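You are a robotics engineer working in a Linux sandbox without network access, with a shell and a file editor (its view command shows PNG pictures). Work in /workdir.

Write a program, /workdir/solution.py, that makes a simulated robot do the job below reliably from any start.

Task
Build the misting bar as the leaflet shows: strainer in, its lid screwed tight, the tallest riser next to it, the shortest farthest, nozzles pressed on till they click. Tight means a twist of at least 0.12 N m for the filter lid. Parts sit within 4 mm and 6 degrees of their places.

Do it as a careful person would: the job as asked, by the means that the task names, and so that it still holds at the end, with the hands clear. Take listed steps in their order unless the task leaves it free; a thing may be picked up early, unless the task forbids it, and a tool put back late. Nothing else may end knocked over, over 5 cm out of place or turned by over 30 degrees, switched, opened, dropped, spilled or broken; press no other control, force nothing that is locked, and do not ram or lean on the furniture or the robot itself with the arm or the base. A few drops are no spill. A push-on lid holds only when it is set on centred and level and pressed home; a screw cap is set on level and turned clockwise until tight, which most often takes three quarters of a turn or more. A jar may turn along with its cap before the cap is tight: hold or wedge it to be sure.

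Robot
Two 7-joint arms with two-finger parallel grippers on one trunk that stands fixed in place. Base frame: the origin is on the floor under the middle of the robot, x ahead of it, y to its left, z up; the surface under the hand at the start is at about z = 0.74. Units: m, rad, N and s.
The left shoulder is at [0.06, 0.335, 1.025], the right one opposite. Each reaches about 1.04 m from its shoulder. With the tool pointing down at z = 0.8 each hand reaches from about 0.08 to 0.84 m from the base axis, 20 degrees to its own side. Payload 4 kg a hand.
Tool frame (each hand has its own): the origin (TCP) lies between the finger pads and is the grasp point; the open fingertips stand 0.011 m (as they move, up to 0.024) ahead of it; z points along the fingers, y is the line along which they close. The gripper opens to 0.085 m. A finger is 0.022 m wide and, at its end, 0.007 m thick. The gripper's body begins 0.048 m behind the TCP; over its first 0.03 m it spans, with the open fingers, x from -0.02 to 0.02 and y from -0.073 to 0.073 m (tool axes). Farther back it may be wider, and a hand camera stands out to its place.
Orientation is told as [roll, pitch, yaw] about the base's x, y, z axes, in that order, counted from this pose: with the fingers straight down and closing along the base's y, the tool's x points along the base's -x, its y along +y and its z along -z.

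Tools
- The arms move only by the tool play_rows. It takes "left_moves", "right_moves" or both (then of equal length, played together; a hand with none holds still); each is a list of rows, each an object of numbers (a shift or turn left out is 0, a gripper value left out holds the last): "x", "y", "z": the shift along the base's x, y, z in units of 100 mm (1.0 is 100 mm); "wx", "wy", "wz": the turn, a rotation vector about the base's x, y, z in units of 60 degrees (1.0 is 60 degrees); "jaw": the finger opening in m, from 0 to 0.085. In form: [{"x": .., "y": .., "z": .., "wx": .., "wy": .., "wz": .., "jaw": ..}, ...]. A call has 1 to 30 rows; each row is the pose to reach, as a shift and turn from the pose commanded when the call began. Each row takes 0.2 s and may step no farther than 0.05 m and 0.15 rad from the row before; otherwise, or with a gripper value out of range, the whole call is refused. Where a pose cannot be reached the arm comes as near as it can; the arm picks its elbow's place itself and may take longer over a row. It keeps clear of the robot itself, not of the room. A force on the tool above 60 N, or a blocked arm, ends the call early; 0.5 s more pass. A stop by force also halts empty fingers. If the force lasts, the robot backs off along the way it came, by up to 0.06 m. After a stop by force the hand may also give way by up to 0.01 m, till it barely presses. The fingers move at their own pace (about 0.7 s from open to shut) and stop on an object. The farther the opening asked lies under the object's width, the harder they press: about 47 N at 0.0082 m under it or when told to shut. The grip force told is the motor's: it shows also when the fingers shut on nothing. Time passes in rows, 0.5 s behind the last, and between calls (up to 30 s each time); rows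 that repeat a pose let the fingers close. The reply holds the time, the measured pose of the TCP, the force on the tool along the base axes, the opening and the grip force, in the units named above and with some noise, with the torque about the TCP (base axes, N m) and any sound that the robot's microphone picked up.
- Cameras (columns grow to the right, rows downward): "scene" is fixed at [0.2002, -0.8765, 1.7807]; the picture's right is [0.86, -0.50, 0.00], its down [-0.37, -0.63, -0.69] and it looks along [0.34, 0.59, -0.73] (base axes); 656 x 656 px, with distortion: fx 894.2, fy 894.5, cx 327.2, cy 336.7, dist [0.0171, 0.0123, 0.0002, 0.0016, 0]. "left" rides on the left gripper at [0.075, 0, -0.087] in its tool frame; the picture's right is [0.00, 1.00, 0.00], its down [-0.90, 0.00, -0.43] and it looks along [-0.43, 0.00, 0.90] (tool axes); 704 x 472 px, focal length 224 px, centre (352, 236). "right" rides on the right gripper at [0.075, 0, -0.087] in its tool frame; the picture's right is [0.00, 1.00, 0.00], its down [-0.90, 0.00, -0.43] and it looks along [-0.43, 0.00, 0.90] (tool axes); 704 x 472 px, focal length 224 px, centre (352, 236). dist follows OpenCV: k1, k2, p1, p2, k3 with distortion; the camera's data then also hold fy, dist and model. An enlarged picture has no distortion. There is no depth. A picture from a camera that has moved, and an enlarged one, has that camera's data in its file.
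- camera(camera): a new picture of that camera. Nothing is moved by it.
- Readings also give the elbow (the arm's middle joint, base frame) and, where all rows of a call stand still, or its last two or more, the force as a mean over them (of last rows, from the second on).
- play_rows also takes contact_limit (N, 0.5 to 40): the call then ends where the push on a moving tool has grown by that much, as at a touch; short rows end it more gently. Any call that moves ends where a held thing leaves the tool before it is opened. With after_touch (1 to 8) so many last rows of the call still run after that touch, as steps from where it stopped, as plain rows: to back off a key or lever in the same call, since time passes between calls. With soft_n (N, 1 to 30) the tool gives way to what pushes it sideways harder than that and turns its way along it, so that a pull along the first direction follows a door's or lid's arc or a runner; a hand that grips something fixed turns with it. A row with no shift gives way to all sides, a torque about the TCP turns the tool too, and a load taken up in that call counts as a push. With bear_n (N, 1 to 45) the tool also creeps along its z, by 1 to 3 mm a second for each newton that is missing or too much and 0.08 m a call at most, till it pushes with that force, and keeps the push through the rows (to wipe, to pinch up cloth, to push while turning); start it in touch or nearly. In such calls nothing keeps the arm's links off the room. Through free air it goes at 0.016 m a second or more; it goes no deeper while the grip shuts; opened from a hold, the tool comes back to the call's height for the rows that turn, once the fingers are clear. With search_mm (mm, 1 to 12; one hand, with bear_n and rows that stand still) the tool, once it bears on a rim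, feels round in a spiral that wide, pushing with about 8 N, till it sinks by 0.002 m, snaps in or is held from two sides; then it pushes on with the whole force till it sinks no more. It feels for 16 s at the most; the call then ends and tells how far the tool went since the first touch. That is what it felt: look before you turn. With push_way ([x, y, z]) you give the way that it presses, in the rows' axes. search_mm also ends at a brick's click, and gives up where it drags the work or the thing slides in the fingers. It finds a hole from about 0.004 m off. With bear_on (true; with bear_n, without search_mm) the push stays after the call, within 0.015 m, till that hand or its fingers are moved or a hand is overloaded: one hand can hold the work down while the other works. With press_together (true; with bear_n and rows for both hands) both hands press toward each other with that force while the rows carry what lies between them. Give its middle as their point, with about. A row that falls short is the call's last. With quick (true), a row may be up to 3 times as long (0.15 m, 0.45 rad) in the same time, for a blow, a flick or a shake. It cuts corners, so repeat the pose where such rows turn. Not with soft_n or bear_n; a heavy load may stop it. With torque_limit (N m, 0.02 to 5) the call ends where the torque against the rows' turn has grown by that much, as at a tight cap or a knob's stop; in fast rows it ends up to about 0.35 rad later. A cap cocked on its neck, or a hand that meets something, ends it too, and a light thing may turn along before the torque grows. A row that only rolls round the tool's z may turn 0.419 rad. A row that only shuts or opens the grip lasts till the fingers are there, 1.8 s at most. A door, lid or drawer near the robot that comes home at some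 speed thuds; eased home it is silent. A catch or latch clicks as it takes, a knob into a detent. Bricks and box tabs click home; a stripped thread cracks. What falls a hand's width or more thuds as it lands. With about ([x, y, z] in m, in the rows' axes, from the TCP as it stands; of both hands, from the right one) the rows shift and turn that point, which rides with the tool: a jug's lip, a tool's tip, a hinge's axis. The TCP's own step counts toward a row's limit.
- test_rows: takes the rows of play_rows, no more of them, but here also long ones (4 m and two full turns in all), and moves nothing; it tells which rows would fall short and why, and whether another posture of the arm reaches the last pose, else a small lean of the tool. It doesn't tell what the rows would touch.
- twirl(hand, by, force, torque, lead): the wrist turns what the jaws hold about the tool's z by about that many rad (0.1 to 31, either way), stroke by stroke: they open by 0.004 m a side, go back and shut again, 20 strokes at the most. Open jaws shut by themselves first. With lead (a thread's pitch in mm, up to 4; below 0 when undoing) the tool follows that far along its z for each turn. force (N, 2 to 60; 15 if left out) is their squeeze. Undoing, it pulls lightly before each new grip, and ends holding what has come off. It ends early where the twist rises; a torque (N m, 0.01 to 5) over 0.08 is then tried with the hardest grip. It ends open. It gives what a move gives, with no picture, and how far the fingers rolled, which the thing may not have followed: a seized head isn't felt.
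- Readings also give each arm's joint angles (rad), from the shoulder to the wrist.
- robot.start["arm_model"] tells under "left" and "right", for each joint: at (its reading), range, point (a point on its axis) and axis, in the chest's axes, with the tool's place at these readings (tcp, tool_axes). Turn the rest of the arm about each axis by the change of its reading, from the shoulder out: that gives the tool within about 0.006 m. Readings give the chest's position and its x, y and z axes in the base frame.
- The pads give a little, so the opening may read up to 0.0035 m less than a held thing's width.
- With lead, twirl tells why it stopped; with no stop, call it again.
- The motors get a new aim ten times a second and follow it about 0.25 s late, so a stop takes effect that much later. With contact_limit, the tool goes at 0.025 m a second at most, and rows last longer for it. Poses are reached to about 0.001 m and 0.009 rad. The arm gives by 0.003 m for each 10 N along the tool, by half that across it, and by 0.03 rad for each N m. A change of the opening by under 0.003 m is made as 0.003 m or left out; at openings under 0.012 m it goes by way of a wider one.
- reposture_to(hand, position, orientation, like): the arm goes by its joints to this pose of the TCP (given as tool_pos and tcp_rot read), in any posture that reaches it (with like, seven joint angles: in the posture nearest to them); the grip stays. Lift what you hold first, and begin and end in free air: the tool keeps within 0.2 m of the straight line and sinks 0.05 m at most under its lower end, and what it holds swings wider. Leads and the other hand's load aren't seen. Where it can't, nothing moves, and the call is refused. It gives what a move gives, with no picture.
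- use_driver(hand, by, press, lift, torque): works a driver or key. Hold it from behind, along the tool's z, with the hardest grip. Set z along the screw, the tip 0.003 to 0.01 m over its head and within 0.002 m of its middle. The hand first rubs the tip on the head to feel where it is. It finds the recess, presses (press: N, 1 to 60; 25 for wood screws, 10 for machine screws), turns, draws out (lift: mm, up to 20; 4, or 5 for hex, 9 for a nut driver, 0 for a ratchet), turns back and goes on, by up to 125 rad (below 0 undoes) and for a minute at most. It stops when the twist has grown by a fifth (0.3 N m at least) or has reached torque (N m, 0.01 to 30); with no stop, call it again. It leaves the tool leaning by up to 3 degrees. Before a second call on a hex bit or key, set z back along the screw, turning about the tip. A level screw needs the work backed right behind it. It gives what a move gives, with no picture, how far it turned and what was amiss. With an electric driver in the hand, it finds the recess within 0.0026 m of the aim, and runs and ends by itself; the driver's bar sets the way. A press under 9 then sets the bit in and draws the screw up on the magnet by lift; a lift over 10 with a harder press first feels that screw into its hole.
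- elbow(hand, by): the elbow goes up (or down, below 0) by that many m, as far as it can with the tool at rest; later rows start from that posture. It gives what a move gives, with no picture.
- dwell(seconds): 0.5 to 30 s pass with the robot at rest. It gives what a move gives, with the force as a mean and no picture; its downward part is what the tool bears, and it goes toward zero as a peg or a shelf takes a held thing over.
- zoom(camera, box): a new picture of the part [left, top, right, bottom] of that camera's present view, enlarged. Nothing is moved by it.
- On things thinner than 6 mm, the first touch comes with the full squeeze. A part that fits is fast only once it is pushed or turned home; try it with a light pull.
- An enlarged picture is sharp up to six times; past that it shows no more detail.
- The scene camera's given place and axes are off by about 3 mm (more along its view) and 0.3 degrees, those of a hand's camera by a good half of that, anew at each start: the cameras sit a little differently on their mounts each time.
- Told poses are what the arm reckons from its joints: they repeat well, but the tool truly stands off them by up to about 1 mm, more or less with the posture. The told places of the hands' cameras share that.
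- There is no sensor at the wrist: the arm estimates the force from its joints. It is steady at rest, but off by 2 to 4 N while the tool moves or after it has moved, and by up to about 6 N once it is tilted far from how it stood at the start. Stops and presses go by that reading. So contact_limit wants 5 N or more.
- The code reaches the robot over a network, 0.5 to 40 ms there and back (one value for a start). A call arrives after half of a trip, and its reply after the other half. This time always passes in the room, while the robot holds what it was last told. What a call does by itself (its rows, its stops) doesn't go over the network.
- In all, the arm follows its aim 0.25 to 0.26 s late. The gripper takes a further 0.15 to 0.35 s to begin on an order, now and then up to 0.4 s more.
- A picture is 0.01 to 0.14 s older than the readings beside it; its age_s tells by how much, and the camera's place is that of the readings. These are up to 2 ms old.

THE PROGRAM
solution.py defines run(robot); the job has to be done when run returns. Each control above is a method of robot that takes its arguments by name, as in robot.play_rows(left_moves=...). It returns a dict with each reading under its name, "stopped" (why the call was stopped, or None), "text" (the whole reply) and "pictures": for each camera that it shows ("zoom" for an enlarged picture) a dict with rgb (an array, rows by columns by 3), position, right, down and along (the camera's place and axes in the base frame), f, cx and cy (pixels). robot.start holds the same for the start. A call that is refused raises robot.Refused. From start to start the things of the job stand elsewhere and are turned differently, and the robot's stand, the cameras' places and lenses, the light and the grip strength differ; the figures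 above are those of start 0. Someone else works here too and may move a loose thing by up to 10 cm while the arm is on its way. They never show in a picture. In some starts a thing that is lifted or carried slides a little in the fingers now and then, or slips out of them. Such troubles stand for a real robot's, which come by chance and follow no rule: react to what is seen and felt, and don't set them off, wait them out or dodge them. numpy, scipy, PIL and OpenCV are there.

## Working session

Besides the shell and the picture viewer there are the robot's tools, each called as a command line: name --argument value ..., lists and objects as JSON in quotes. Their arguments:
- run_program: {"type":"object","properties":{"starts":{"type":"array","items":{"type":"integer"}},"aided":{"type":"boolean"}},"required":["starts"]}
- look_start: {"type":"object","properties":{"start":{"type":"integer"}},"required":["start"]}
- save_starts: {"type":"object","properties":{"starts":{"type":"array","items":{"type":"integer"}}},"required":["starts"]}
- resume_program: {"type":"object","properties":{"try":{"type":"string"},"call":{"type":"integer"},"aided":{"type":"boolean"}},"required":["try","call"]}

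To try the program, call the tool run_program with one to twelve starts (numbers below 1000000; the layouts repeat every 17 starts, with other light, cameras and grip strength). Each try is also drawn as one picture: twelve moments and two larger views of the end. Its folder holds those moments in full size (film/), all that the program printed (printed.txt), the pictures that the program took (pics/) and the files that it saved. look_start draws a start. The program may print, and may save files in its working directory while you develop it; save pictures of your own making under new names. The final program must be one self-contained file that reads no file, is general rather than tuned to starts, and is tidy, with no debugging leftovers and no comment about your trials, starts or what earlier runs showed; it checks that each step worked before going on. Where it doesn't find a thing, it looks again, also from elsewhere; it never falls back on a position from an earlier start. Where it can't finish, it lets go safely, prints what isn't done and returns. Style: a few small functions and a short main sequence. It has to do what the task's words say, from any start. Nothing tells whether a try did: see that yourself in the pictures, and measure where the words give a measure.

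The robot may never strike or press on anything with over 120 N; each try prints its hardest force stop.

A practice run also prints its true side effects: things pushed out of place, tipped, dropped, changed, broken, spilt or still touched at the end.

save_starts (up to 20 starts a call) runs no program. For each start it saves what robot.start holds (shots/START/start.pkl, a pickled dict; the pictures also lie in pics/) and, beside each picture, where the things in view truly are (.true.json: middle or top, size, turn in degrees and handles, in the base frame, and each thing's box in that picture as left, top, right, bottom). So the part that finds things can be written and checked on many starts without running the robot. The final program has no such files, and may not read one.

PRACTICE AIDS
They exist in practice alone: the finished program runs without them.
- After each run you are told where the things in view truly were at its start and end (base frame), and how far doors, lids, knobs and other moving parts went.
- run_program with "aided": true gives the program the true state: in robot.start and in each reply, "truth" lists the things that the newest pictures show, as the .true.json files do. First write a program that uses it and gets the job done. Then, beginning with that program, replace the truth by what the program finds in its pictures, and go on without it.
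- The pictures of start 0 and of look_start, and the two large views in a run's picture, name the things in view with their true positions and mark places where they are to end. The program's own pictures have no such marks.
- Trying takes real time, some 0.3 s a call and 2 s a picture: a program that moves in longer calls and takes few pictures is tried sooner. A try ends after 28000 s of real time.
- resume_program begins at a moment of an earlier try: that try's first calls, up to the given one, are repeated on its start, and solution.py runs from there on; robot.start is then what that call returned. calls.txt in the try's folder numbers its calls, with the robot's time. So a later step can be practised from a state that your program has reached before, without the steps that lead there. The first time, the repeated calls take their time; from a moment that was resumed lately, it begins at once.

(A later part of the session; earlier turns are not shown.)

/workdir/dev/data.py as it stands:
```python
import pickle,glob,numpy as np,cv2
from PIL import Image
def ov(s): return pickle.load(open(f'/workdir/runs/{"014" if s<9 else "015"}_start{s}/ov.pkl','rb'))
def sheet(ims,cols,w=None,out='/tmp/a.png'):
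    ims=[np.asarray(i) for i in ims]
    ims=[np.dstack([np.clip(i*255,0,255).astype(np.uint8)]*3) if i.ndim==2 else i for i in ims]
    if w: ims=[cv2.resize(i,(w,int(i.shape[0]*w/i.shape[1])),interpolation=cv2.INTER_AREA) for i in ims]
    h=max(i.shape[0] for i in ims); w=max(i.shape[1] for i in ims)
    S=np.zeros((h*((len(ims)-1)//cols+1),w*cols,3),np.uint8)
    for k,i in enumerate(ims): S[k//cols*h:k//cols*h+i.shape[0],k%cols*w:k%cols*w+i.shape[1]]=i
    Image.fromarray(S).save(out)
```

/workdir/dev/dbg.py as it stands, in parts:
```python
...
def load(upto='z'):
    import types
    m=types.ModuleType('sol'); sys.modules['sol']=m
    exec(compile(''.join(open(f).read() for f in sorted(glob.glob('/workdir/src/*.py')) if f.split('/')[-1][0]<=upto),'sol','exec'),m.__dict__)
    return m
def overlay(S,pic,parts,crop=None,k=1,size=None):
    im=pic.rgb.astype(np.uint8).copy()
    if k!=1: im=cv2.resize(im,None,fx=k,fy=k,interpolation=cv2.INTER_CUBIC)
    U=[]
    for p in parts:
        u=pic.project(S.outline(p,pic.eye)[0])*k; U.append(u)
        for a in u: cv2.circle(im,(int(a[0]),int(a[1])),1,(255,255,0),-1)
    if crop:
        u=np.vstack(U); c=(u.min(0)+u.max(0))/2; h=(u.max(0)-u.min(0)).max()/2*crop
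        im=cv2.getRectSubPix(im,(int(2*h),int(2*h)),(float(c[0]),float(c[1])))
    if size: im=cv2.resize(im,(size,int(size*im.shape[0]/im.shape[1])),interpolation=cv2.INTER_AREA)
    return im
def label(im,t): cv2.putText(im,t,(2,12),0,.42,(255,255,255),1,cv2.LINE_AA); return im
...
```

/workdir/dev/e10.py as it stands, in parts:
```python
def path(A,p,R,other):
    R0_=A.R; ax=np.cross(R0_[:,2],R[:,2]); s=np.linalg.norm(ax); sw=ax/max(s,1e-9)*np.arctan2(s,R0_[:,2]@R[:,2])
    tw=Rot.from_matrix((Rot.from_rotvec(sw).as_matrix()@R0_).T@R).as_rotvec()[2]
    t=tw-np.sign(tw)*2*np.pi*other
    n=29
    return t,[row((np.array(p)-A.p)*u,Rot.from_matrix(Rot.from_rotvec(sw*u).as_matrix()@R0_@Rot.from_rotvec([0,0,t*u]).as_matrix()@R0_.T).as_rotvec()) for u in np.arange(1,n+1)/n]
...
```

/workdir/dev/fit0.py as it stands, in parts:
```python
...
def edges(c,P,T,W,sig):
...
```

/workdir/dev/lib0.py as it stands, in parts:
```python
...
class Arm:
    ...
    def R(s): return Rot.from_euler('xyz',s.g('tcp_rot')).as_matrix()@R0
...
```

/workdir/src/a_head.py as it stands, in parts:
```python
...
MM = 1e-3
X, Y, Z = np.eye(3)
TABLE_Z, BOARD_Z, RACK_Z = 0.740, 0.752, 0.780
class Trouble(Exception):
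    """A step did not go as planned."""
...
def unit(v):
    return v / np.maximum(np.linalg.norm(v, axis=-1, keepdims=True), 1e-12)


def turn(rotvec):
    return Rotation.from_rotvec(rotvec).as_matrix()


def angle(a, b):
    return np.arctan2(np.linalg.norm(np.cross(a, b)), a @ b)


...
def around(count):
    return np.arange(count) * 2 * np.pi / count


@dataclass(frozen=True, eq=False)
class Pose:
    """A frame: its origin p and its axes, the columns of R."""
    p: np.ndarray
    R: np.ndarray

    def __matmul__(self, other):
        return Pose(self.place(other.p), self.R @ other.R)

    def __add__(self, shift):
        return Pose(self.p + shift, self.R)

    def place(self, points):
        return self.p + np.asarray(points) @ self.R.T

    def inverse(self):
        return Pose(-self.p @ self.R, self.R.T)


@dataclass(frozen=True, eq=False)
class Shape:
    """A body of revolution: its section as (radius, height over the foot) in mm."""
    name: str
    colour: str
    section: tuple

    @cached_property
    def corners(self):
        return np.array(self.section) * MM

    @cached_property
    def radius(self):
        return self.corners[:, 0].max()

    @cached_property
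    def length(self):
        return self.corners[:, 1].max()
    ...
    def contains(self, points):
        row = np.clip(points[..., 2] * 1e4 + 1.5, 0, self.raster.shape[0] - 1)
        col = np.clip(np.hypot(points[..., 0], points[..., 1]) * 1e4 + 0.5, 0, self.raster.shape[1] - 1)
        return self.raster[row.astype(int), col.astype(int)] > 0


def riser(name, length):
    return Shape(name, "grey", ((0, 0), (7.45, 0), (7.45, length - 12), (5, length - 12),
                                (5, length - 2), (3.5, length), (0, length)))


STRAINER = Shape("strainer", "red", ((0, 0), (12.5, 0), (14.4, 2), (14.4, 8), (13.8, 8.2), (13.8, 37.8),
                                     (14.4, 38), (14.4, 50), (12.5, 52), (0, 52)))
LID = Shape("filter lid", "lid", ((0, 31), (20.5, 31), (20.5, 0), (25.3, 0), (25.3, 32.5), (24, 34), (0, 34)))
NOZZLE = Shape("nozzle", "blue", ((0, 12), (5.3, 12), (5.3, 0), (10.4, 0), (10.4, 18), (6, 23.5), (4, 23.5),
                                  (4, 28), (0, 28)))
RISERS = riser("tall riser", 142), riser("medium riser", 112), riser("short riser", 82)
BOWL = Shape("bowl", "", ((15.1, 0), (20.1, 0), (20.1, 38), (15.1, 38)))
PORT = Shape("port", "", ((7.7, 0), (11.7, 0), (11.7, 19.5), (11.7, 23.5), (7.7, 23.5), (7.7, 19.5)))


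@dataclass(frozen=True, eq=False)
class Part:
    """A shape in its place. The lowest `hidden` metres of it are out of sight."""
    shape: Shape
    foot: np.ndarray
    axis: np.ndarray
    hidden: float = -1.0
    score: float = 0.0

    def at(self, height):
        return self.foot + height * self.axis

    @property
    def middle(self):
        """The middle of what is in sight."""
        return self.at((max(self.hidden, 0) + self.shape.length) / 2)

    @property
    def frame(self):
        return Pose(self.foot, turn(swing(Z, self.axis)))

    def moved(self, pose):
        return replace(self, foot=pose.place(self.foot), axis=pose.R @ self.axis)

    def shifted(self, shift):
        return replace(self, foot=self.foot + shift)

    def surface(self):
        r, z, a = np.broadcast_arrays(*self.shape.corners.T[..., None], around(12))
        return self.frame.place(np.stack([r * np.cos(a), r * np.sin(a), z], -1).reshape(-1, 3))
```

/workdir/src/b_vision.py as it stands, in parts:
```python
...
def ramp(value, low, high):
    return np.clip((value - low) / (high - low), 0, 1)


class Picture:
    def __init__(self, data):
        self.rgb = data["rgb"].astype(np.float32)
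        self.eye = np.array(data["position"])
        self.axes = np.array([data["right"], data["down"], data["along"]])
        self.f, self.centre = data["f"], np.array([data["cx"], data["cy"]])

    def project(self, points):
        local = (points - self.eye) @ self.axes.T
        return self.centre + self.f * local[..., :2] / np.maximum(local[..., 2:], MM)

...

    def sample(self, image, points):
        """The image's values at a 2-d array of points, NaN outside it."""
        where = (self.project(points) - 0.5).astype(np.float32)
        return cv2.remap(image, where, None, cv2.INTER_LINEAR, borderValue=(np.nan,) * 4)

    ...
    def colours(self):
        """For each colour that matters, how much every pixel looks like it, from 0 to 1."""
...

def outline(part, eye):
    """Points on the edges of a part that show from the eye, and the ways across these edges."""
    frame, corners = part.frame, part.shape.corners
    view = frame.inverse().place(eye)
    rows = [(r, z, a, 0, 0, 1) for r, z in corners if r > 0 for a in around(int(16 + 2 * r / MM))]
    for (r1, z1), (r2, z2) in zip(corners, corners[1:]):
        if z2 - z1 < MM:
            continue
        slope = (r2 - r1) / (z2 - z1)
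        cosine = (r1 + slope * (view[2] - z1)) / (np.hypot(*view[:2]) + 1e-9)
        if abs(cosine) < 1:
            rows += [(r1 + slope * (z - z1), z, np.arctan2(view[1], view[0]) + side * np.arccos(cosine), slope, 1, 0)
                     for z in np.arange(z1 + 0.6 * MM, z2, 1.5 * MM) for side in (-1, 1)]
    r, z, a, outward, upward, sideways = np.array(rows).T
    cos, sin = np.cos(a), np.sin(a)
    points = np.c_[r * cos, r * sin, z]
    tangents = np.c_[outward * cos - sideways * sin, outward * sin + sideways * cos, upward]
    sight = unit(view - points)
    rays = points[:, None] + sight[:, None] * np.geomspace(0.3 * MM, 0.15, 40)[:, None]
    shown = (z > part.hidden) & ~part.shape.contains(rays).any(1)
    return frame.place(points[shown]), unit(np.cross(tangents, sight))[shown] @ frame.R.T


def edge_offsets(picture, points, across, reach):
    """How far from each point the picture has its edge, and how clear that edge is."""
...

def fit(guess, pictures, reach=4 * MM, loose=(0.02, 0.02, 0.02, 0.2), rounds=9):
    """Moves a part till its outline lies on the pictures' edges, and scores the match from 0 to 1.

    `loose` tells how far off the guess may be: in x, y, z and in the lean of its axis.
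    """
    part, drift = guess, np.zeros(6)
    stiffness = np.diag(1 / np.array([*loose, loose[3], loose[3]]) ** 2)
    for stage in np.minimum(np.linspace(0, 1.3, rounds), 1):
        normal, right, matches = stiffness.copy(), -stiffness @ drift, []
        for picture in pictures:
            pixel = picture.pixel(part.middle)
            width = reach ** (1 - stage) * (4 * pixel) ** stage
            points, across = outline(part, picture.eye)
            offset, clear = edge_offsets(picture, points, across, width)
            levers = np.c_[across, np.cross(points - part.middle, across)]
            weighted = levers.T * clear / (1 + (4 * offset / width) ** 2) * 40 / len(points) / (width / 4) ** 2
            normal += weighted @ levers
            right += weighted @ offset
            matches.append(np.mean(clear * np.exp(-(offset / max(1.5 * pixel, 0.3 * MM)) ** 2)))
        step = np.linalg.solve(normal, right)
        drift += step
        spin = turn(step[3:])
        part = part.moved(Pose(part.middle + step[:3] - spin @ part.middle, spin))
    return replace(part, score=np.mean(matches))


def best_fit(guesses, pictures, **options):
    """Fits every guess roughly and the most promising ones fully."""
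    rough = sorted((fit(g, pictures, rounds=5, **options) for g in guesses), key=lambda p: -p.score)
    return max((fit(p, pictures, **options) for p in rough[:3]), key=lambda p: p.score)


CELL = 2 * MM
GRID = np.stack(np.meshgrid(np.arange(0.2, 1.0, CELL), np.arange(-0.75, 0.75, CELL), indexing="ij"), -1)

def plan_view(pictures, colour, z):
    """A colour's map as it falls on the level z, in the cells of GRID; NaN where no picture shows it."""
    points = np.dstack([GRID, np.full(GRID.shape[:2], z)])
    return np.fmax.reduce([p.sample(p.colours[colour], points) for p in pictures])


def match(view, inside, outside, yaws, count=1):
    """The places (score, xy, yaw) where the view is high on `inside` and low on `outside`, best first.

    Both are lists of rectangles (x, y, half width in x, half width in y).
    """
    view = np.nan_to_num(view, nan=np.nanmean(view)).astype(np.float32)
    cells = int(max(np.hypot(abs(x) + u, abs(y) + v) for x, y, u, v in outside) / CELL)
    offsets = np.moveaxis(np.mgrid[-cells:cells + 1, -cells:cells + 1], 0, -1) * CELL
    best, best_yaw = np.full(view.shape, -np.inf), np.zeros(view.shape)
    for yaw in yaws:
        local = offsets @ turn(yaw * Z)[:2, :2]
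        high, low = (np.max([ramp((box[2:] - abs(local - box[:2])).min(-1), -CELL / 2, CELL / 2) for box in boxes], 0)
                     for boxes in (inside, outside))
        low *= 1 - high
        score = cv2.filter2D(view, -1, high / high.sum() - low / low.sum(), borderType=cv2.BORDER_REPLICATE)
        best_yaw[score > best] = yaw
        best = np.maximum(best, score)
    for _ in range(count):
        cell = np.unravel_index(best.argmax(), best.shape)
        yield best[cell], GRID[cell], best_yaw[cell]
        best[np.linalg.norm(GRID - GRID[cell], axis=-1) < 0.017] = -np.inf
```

View /tmp/a.png

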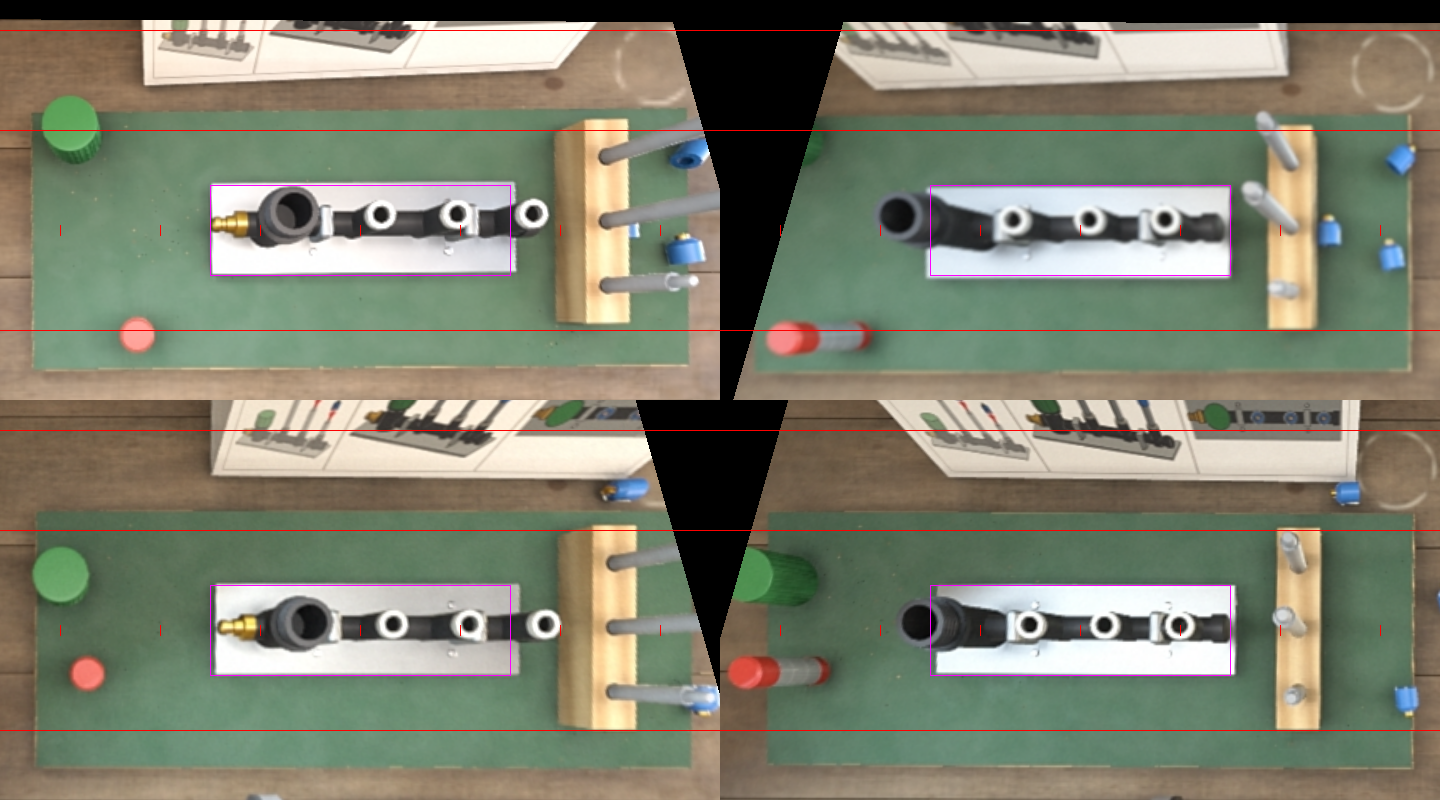

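```bash
cd /workdir; python3 - <<'E'
import re
s=open('src/a_head.py').read()
s=s.replace('''    """A body of revolution: its section as (radius, height over the foot) in mm."""
    name: str
    colour: str
    section: tuple
''','''    """A body of revolution: its section as (radius, height over the foot) in mm."""
    name: str
    section: tuple
    colour: str = ""
    mark: float = 0.0       # height of the middle of its colour
    grips: tuple = ()       # heights at which to take it
    jaw: float = 0.0        # the opening asked for to hold it
''')
a=s.index('def riser(name'); b=s.index('@dataclass(frozen=True, eq=False)\nclass Part')
s=s[:a]+'''def riser(name, length):
    section = (0, 0), (7.45, 0), (7.45, length - 12), (5, length - 12), (5, length - 2), (3.5, length), (0, length)
    return Shape(name, section, "grey", length / 2 * MM, ((length - 30) * MM, 0.05))


RISERS = riser("tall riser", 142), riser("medium riser", 112), riser("short riser", 82)
STRAINER = Shape("strainer", ((0, 0), (12.5, 0), (14.4, 2), (14.4, 8), (13.8, 8.2), (13.8, 37.8), (14.4, 38),
                              (14.4, 50), (12.5, 52), (0, 52)), "red", 0.045, (0.047,), jaw=0.025)
LID = Shape("filter lid", ((0, 31), (20.5, 31), (20.5, 0), (25.3, 0), (25.3, 32.5), (24, 34), (0, 34)),
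            "lid", 0.017, (0.018,), jaw=0.045)
NOZZLE = Shape("nozzle", ((0, 12), (5.3, 12), (5.3, 0), (10.4, 0), (10.4, 18), (6, 23.5), (4, 23.5), (4, 28), (0, 28)),
               "blue", 0.011, (0.009, 0.012))
BOWL = Shape("bowl", ((15.1, 0), (20.1, 0), (20.1, 38), (15.1, 38)))
PORT = Shape("port", ((7.7, 0), (11.7, 0), (11.7, 19.5), (11.7, 23.5), (7.7, 23.5), (7.7, 19.5)))
SOCKET_Z = 0.789                                # the floor of the bowl and of the ports
BOWL_Y, PORT_YS = 0.0935, (0.0135, -0.0515, -0.1165)    # along the manifold, from its middle


'''+s[b:]
s=s.replace('''    def inverse(self):
        return Pose(-self.p @ self.R, self.R.T)
''','''    def local(self, points):
        return (points - self.p) @ self.R

    def inverse(self):
        return Pose(-self.p @ self.R, self.R.T)
''')
open('src/a_head.py','w').write(s)

s=open('src/b_vision.py').read()
s=s.replace('''    def __init__(self, data):
''','''    def __init__(self, data, held=None):
        self.held = held
''')
s=s.replace('''def outline(part, eye):
    """Points on the edges of a part that show from the eye, and the ways across these edges."""
    frame, corners = part.frame, part.shape.corners
    view = frame.inverse().place(eye)
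''','''def outline(part, picture):
    """Points on the edges of a part that the picture can show, and the ways across these edges."""
    frame, corners = part.frame, part.shape.corners
    view = frame.local(picture.eye)
''')
s=s.replace('''    shown = (z > part.hidden) & ~part.shape.contains(rays).any(1)
    return frame.place(points[shown]), unit(np.cross(tangents, sight))[shown] @ frame.R.T
''','''    shown = (z > part.hidden) & ~part.shape.contains(rays).any(1)
    points, across = frame.place(points), unit(np.cross(tangents, sight)) @ frame.R.T
    shown &= picture.shows(points)
    return points[shown], across[shown]
''')
s=s.replace('''    def sample(self, image, points):''','''    def shows(self, points):
        """Which of the points lie within the picture and not behind a part in the hand."""
        where = self.project(points)
        inside = ((where > 3) & (where < np.array(self.rgb.shape[1::-1]) - 3)).all(-1)
        if self.held is None:
            return inside
        rays = points[:, None] + (self.eye - points[:, None]) * np.linspace(0, 1, 60)[:, None]
        return inside & (self.held.solid.distance(rays).min(1) > 1.5 * MM)

    def sample(self, image, points):''')
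s=s.replace('''            points, across = outline(part, picture.eye)
''','''            points, across = outline(part, picture)
            if len(points) < 8:
                continue
''')
s=s.replace(" * 40 / len(points) / (width / 4) ** 2"," * 3 / width ** 2")
s=s.replace("matches.append(np.mean(clear * np.exp(-(offset / max(1.5 * pixel, 0.3 * MM)) ** 2)))","matches.extend(clear * np.exp(-(offset / max(1.5 * pixel, 0.3 * MM)) ** 2))")
s=s.replace("score=np.mean(matches))","score=sum(matches) / (len(matches) + 10))")
s=s.replace('''def fit(guess, pictures, reach=4 * MM, loose=(0.02, 0.02, 0.02, 0.2), rounds=9):''','''def fit(guess, pictures, loose=(0.02, 0.02, 0.02, 0.2), rounds=9):''')
s=s.replace("    part, drift = guess, np.zeros(6)\n","    part, drift, reach = guess, np.zeros(6), max(0.4 * guess.shape.radius, 4 * MM)\n")
s=s.replace("    best, best_yaw = np.full(view.shape, -np.inf), np.zeros(view.shape)","    best, best_yaw = np.full(view.shape, -np.inf), np.zeros(view.shape)")
s=s.replace('''def match(view, inside, outside, yaws, count=1):
    """The places (score, xy, yaw) where the view is high on `inside` and low on `outside`, best first.

    Both are lists of rectangles (x, y, half width in x, half width in y).
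    """
    view = np.nan_to_num(view, nan=np.nanmean(view)).astype(np.float32)
    cells = int(max(np.hypot(abs(x) + u, abs(y) + v) for x, y, u, v in outside) / CELL)
''','''def match(pictures, colour, z, boxes, rim, yaws, where=True):
    """Yields (score, pose), best first, where a pattern on the level z has the colour and its rim has not.

    The pattern is a list of rectangles: x, y, half width in x, half width in y.
    """
    points = np.dstack([GRID, np.full(GRID.shape[:2], z)])
    view = np.fmax.reduce([p.sample(p.colours[colour], points) for p in pictures])
    where = where & np.isfinite(view)
    view = np.nan_to_num(view, nan=0.3)
    cells = int(max(np.hypot(abs(x) + u + rim, abs(y) + v + rim) for x, y, u, v in boxes) / CELL)
''')
a=s.index("        high, low = (np.max("); 
s=s[:a]+'''        depth = np.max([(box[2:] - abs(local - box[:2])).min(-1) for box in boxes], 0)
        inner = ramp(depth, -CELL / 2, CELL / 2)
        outer = (depth > -rim) * (1 - inner)
        score = cv2.filter2D(view, -1, inner / inner.sum() - outer / outer.sum())
        best_yaw[score > best] = yaw
        best = np.maximum(best, score)
    best[~where] = -np.inf
    while True:
        cell = np.unravel_index(best.argmax(), best.shape)
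        yield best[cell], Pose(points[cell], turn(best_yaw[cell] * Z))
        best[np.linalg.norm(GRID - GRID[cell], axis=-1) < 0.018] = -np.inf


'''
a=s.index("def plan_view"); b=s.index("def match(")
s=s[:a]+s[b:]
open('src/b_vision.py','w').write(s)

s=open('src/a_head.py').read()
s=s.replace('''@dataclass(frozen=True, eq=False)
class Shape:''','''@dataclass(frozen=True, eq=False)
class Solid:
    """A box about a frame's origin, or with two half sizes a cylinder along its z."""
    frame: Pose
    half: tuple

    def distance(self, points):
        local = self.frame.local(points)
        if len(self.half) == 2:
            local = np.stack([np.hypot(local[..., 0], local[..., 1]), local[..., 2]], -1)
        beyond = abs(local) - self.half
        return np.linalg.norm(beyond.clip(0), axis=-1) + beyond.max(-1).clip(None, 0)


def block(frame, low, high):
    return Solid(Pose(frame.place(np.add(low, high) / 2), frame.R), tuple(np.subtract(high, low) / 2))


@dataclass(frozen=True, eq=False)
class Shape:''')
s=s.replace('''    def moved(self, pose):''','''    @property
    def solid(self):
        return Solid(self.frame + self.axis * self.shape.length / 2, (self.shape.radius, self.shape.length / 2))

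    def moved(self, pose):''')
open('src/a_head.py','w').write(s)
s=open('dev/dbg.py').read()
s=s.replace("S.outline(p,pic.eye)[0]","S.outline(p,pic)[0]")
open('dev/dbg.py','w').write(s)
E
cat > src/c_scene.py <<'E'
# ---------------------------------------------------------------- the bench

FOUND = 0.5     # a fit that scores less has not found its part
UPRIGHT = (0.02, 0.02, 2 * MM, 0.005)


def nudged(part, step=4 * MM):
    return [part.shifted(step * (i * X + j * Y)) for i in (0, -1, 1) for j in (0, -1, 1)]


def standing(shape, foot, shown):
    """A part that stands upright, of which only the top is looked at."""
    return Part(shape, foot, Z, hidden=shape.length - shown)


class Bench:
    """What is known about the things on the table."""

    def __init__(self, pictures):
        yaws = np.radians(np.arange(-20, 21))
        score, self.board = next(match(pictures, "board", BOARD_Z, [(0, 0, 0.128, 0.328)], 0.02, yaws))
        x, y, _ = np.moveaxis(self.board.local(np.dstack([GRID, GRID[..., 0]])), -1, 0)
        self.on_board = (abs(x) < 0.1) & (abs(y) < 0.3)
        yaw = np.arctan2(self.board.R[1, 0], self.board.R[0, 0])
        _, self.rack = next(match(pictures[1:], "light", RACK_Z, [(0, 0, 0.095, 0.02)], 0.008, [yaw], self.on_board))
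        _, foot = next(match(pictures, "light", TABLE_Z, [(0.005, 0, 0.005, 0.21)], 0.008, yaws,
                             (abs(x - 0.2) < 0.07) & (abs(y) < 0.25)))
        self.leaflet = foot @ Pose(np.zeros(3), turn(0.45 * Y))
        self.manifold, self.loose, self.built = None, [], {}
        if score < 0.4:
            raise Trouble("the board is not in sight")

    def floor(self, points):
        """The height of what the parts lie on at these points."""
        local = self.board.local(points)
        return np.where((abs(local[..., :2]) < [0.127, 0.327]).all(-1), BOARD_Z, TABLE_Z)

    def settle(self, part, eye):
        """Slides a part along the line of sight to rest on the floor, if that is within the doubt of one look."""
        sight, points = part.middle - eye, part.surface()
        gap = (points[:, 2] - self.floor(points)).min()
        return part.shifted(sight * gap / -sight[2]) if gap < 0.03 * -sight[2] else part

    def resting(self, shape, eye, spot, axis):
        """A guess: the part rests on the floor with this axis, its colour in line with the spot."""
        part = Part(shape, spot - shape.mark * axis, axis)
        for _ in range(2):
            sight = spot - eye
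            part = part.shifted(sight * (part.surface()[:, 2].min() - self.floor(part.middle)) / -sight[2])
        return part

    def find_coloured(self, arm, picture, shape):
        size = 0.8 * shape.radius
        axes = [Z, -Z] + [turn(a * Z) @ X for a in around(12)]
        found = []
        for _, (score, spot) in zip(range(8), match([picture], shape.colour, 0.77, [(0, 0, size, size)], size, [0])):
            if score < 0.25:
                break
            guesses = [self.resting(shape, picture.eye, spot.p, axis) for axis in axes]
            part = best_fit(guesses, [arm.zoom(guesses)], loose=(0.02, 0.02, 3 * MM, 0.3))
            found.append(self.settle(part, picture.eye))
        return found


E
cat > /tmp/v.py <<'E'
import sys; sys.path.insert(0,'/workdir/dev')
from dbg import *
S=load('c'); ims=[]
class FA:
    def __init__(s,c): s.c=c; s.p=S.Picture(c)
    def zoom(s,parts):
        u=s.p.project(parts[-1].middle)
        z=min(s.c['zooms'],key=lambda z:np.linalg.norm(s.p.project(np.array(z['truth']['centre']))-u))
        if np.linalg.norm(s.p.project(np.array(z['truth']['centre']))-u)>22: s.last=s.p; return s.p
        s.last=S.Picture(z); s.Z.append(s.last); return s.last
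for s in range(17):
    o=ov(s); T=o['left']['truth']+o['right']['truth']
    M=np.array([t for t in T if t['name']=='mist manifold'][0]['centre'])
    P=[S.Picture(o['left']),S.Picture(o['right'])]
    t0=time.time(); B=S.Bench(P); out=[f'{((B.board.p-M)[:2]*1e3).round()} {((B.rack.p-M)[:2]*1e3).round()} {((B.leaflet.p-M)[:2]*1e3).round()}']
    for side,sh in (('left',S.STRAINER),('left',S.LID),('right',S.NOZZLE)):
        A=FA(o[side]); A.Z=[]
        for p in B.find_coloured(A,A.p,sh):
            t=min(T,key=lambda t:np.linalg.norm(t['centre']-p.middle)); e=(p.middle-t['centre'])*1e3
            if np.linalg.norm(e)>30: out.append(f'FP {sh.name[:3]} {p.score:.2f} {p.middle[:2].round(2)}'); continue
            out.append(f"{sh.name[:3]} {p.score:.2f} {e.round().astype(int)} {np.degrees(S.angle(p.axis,S.Z)):.0f}/{t['tilt']}")
            z=min(A.Z,key=lambda z:np.linalg.norm(z.project(p.middle)-[352,236]))
            ims.append(label(overlay(S,z,[p],1.3,size=110),f'{s} {p.score:.2f}'))
    print(s,'|'.join(out),round(time.time()-t0,1))
sheet(ims,13)
E
python3 /tmp/v.py
```

```text
0 [-8. -4.] [   2. -218.] [258.  96.]|str 0.76 [ 1 -1  0] 0/0|fil 0.26 [ 5 -2  7] 18/0|fil 0.31 [-5 -1  7] 18/0|fil 0.12 [10 -2  2] 101/0|fil 0.17 [  1 -11   9] 92/0|fil 0.14 [ 0 11  7] 85/0|FP fil 0.47 [ 0.82 -0.17]|noz 0.64 [2 0 1] 96/90|noz 0.67 [ 2 -1  1] 88/90|noz 0.70 [ 2 -1  1] 93/90|FP noz 0.49 [0.88 0.01]|FP noz 0.52 [ 0.85 -0.02] 4.3
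1 [-12.  -2.] [  -2. -218.] [206. 104.]|str 0.80 [-1  0  5] 104/90|str 0.65 [-2  1 -1] 90/90|fil 0.32 [2 2 8] 20/0|fil 0.22 [-12  -1   9] 97/0|fil 0.15 [7 4 6] 16/0|fil 0.10 [ 1 17 10] 83/0|fil 0.16 [ -5 -12   9] 94/0|FP fil 0.40 [0.24 0.32]|FP fil 0.39 [0.25 0.31]|fil 0.11 [-17  17   8] 91/0|noz 0.46 [-5  2  1] 98/90|noz 0.59 [-2 -1  1] 88/90|noz 0.52 [-1  1  2] 81/90 4.5
2 [-6. -1.] [   4. -215.] [156.  69.]|str 0.83 [2 1 0] 0/0|fil 0.25 [5 3 8] 20/0|fil 0.36 [-3 -4  8] 20/0|fil 0.15 [-6  6  9] 94/0|fil 0.14 [ 7 -9  9] 88/0|fil 0.18 [17  1  8] 89/0|fil 0.11 [ 6 19 10] 84/0|noz 0.50 [4 1 0] 90/90|noz 0.70 [6 1 0] 90/90|noz 0.72 [5 0 0] 90/90 4.3
3 [-10.   0.] [   0. -216.] [208.  40.]|str 0.80 [1 2 0] 0/0|fil 0.32 [3 3 6] 16/0|fil 0.36 [-2 -1  4] 11/0|fil 0.21 [-8  7  9] 87/0|fil 0.21 [ 1 16  8] 90/0|fil 0.16 [  9 -14   9] 91/0|fil 0.15 [17  2 13] 60/0|noz 0.64 [ 0  1 -1] 91/88|noz 0.69 [1 2 1] 93/90|noz 0.33 [3 4 0] 99/86 4.4
4 [-10.  -4.] [   0. -220.] [208.  46.]|str 0.84 [-2  1  0] 0/0|fil 0.33 [-1  2  7] 17/0|fil 0.24 [-9 -3  6] 164/0|fil 0.20 [-15   5   9] 95/0|fil 0.27 [ 4  0 13] 46/0|fil 0.16 [ -1 -11   9] 94/0|fil 0.16 [-2 11 10] 81/0|FP fil 0.59 [ 0.88 -0.15]|noz 0.63 [ 1 -3  0] 93/90|noz 0.74 [ 0 -2  0] 92/90|noz 0.38 [  7 -10   1] 97/90 4.2
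5 [-10.  -1.] [  -2. -217.] [258.  57.]|str 0.76 [-1  1  0] 0/0|fil 0.47 [1 1 0] 0/0|fil 0.20 [-4 -5  7] 18/0|fil 0.36 [ 6  6 12] 45/0|fil 0.19 [-3  9  9] 94/0|fil 0.19 [  7 -15   9] 89/0|fil 0.18 [11 -3  8] 89/0|fil 0.20 [-12   3  10] 98/0|FP fil 0.51 [0.85 0.17]|noz 0.72 [-3 -1  0] 90/90|noz 0.70 [-3 -2  0] 90/90|noz 0.49 [-5 -5  1] 162/0 4.5
6 [-12.  -4.] [  -6. -222.] [208.  98.]|str 0.76 [1 0 0] 0/0|fil 0.47 [ 1 -1  0] 0/0|fil 0.26 [ 8  3 13] 70/0|fil 0.32 [-6 -4  7] 20/0|fil 0.15 [15 -8 10] 82/0|fil 0.21 [-3 10  9] 93/0|fil 0.14 [  0 -15   8] 88/0|noz 0.68 [-6 -2  1] 88/90|noz 0.64 [-4 -3  1] 95/90|noz 0.38 [-4 -2  4] 179/90 3.7
7 [-8. -4.] [  -2. -218.] [ 256. -142.]|str 0.77 [ 1 -2  0] 0/0|fil 0.50 [ 2 -2  0] 0/0|fil 0.28 [ 8  1 13] 50/0|fil 0.28 [ 7 -9 10] 96/0|fil 0.17 [-3  4 10] 96/0|fil 0.15 [-17  -3   9] 94/0|fil 0.15 [  0 -19  11] 77/0|FP fil 0.49 [0.84 0.07]|FP fil 0.47 [ 0.82 -0.08]|noz 0.60 [-2  0  0] 92/90|noz 0.74 [-1  0  0] 89/90|noz 0.69 [0 0 0] 95/90|FP noz 0.49 [0.87 0.12]|FP noz 0.64 [0.84 0.07] 4.4
8 [-10.   0.] [  -2. -218.] [208. -38.]|str 0.80 [0 1 0] 0/0|fil 0.52 [0 2 1] 2/0|fil 0.21 [-8 -1  8] 22/0|fil 0.36 [ 8  5 13] 54/0|fil 0.15 [ -4 -13   9] 86/0|fil 0.19 [ 0 12 10] 96/0|fil 0.17 [-16  13   9] 92/0|fil 0.12 [ 10 -12   9] 86/0|noz 0.67 [-2  1  0] 90/90|noz 0.62 [-2  2  0] 90/90|noz 0.71 [-3  1  0] 90/90 4.0
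9 [-8. -2.] [   2. -218.] [206.  36.]|str 0.80 [0 0 0] 0/0|fil 0.26 [-4 -4  7] 81/28|fil 0.18 [ 3 17 -6] 10/28|fil 0.29 [ -6 -12   7] 12/28|fil 0.12 [11  1  6] 94/28|fil 0.15 [-18  -5   8] 97/28|fil 0.14 [ 12 -21  11] 91/28|noz 0.67 [ 3 -2 -1] 90/88|noz 0.48 [-8 -2  0] 97/86|noz 0.77 [ 2 -1  0] 1/0 3.7
10 [-10.  -2.] [  -2. -218.] [206.  88.]|str 0.83 [-1  0  0] 0/0|fil 0.48 [0 0 0] 1/0|fil 0.20 [-7 -3  6] 164/0|fil 0.13 [12 -1 13] 57/0|fil 0.16 [2 9 7] 93/0|fil 0.15 [ -5 -15   9] 95/0|fil 0.13 [-10  11   9] 92/0|fil 0.11 [ 10 -16  10] 95/0|noz 0.73 [-3  0  0] 90/90|noz 0.63 [-2  1  0] 93/90|noz 0.44 [-4  0  0] 89/90 4.0
11 [-10.  -2.] [   0. -216.] [128.  66.]|str 0.77 [2 0 0] 0/0|fil 0.50 [ 2 -1  0] 1/0|fil 0.31 [-7 -4  8] 158/0|fil 0.29 [10  2 12] 54/0|fil 0.17 [-14   7   9] 94/0|fil 0.19 [  1 -12   9] 95/0|fil 0.13 [ 0 12  9] 88/0|noz 0.66 [1 1 1] 93/90|noz 0.73 [ 0  1 -1] 90/90|noz 0.66 [1 3 1] 94/90 3.0
12 [-10.  -2.] [  -2. -216.] [208.  44.]|str 0.73 [-1 -2  1] 177/0|fil 0.46 [2 0 6] 16/0|fil 0.35 [ 1 -2  3] 6/0|fil 0.19 [ 11 -14  10] 85/0|fil 0.17 [22  0 12] 72/0|fil 0.24 [-8  5  9] 92/0|fil 0.19 [ 7 19 10] 83/0|noz 0.69 [0 1 0] 92/90|noz 0.70 [-2  0  0] 93/90|noz 0.60 [-1  1  0] 94/90 3.1
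13 [-12.  -2.] [   0. -218.] [210.  52.]|str 0.76 [-3  0  0] 0/0|fil 0.51 [-3  0  0] 1/0|fil 0.21 [-15   1   9] 86/0|fil 0.23 [ 4  2 12] 46/0|fil 0.22 [-2 11  9] 92/0|fil 0.14 [ -8 -12   9] 95/0|fil 0.22 [-15   8  10] 95/0|fil 0.12 [  6 -10   8] 90/0|noz 0.73 [-1  1  0] 90/90|noz 0.65 [-1  0  0] 90/90|noz 0.44 [4 5 3] 77/90 3.6
14 [-8. -4.] [   2. -212.] [260.  32.]|str 0.47 [ 3 -2  3] 97/90|str 0.45 [-7 -1 13] 3/90|fil 0.37 [5 1 6] 163/0|fil 0.30 [ 0 -3  2] 175/0|fil 0.22 [-7  4  9] 89/0|fil 0.14 [ 3 16  9] 88/0|fil 0.18 [  7 -15   9] 92/0|fil 0.25 [20  0  9] 89/0|FP fil 0.45 [ 0.83 -0.04]|FP fil 0.50 [0.84 0.11]|noz 0.67 [ 1  4 -1] 90/87|noz 0.38 [5 5 5] 13/125|noz 0.61 [0 5 0] 93/90|FP noz 0.58 [0.86 0.12] 4.2
15 [-8. -4.] [   0. -220.] [260. -78.]|str 0.84 [ 1 -1  1] 3/0|fil 0.42 [ 3 -3  5] 11/0|fil 0.23 [-8 -3  9] 92/0|fil 0.17 [17 -2  9] 89/0|fil 0.19 [  4 -20  11] 81/0|fil 0.20 [ 4 15  7] 85/0|FP fil 0.48 [ 0.83 -0.24]|noz 0.61 [-2 -4  1] 92/90|noz 0.64 [-1 -2  1] 88/90|noz 0.58 [-1 -2  2] 85/90|FP noz 0.51 [ 0.86 -0.1 ] 3.5
16 [-8. -3.] [  -2. -219.] [208.  67.]|str 0.76 [ 2 -1  0] 0/0|fil 0.40 [7 0 7] 19/0|fil 0.41 [4 0 1] 2/0|fil 0.20 [  2 -10   9] 93/0|fil 0.14 [ 0 10  9] 91/0|fil 0.25 [12  0 12] 42/0|fil 0.17 [13 21  9] 92/0|noz 0.46 [-11  -2   0] 90/90|noz 0.61 [-1 -2  1] 96/90|noz 0.72 [-2 -1  1] 94/90 3.4
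```

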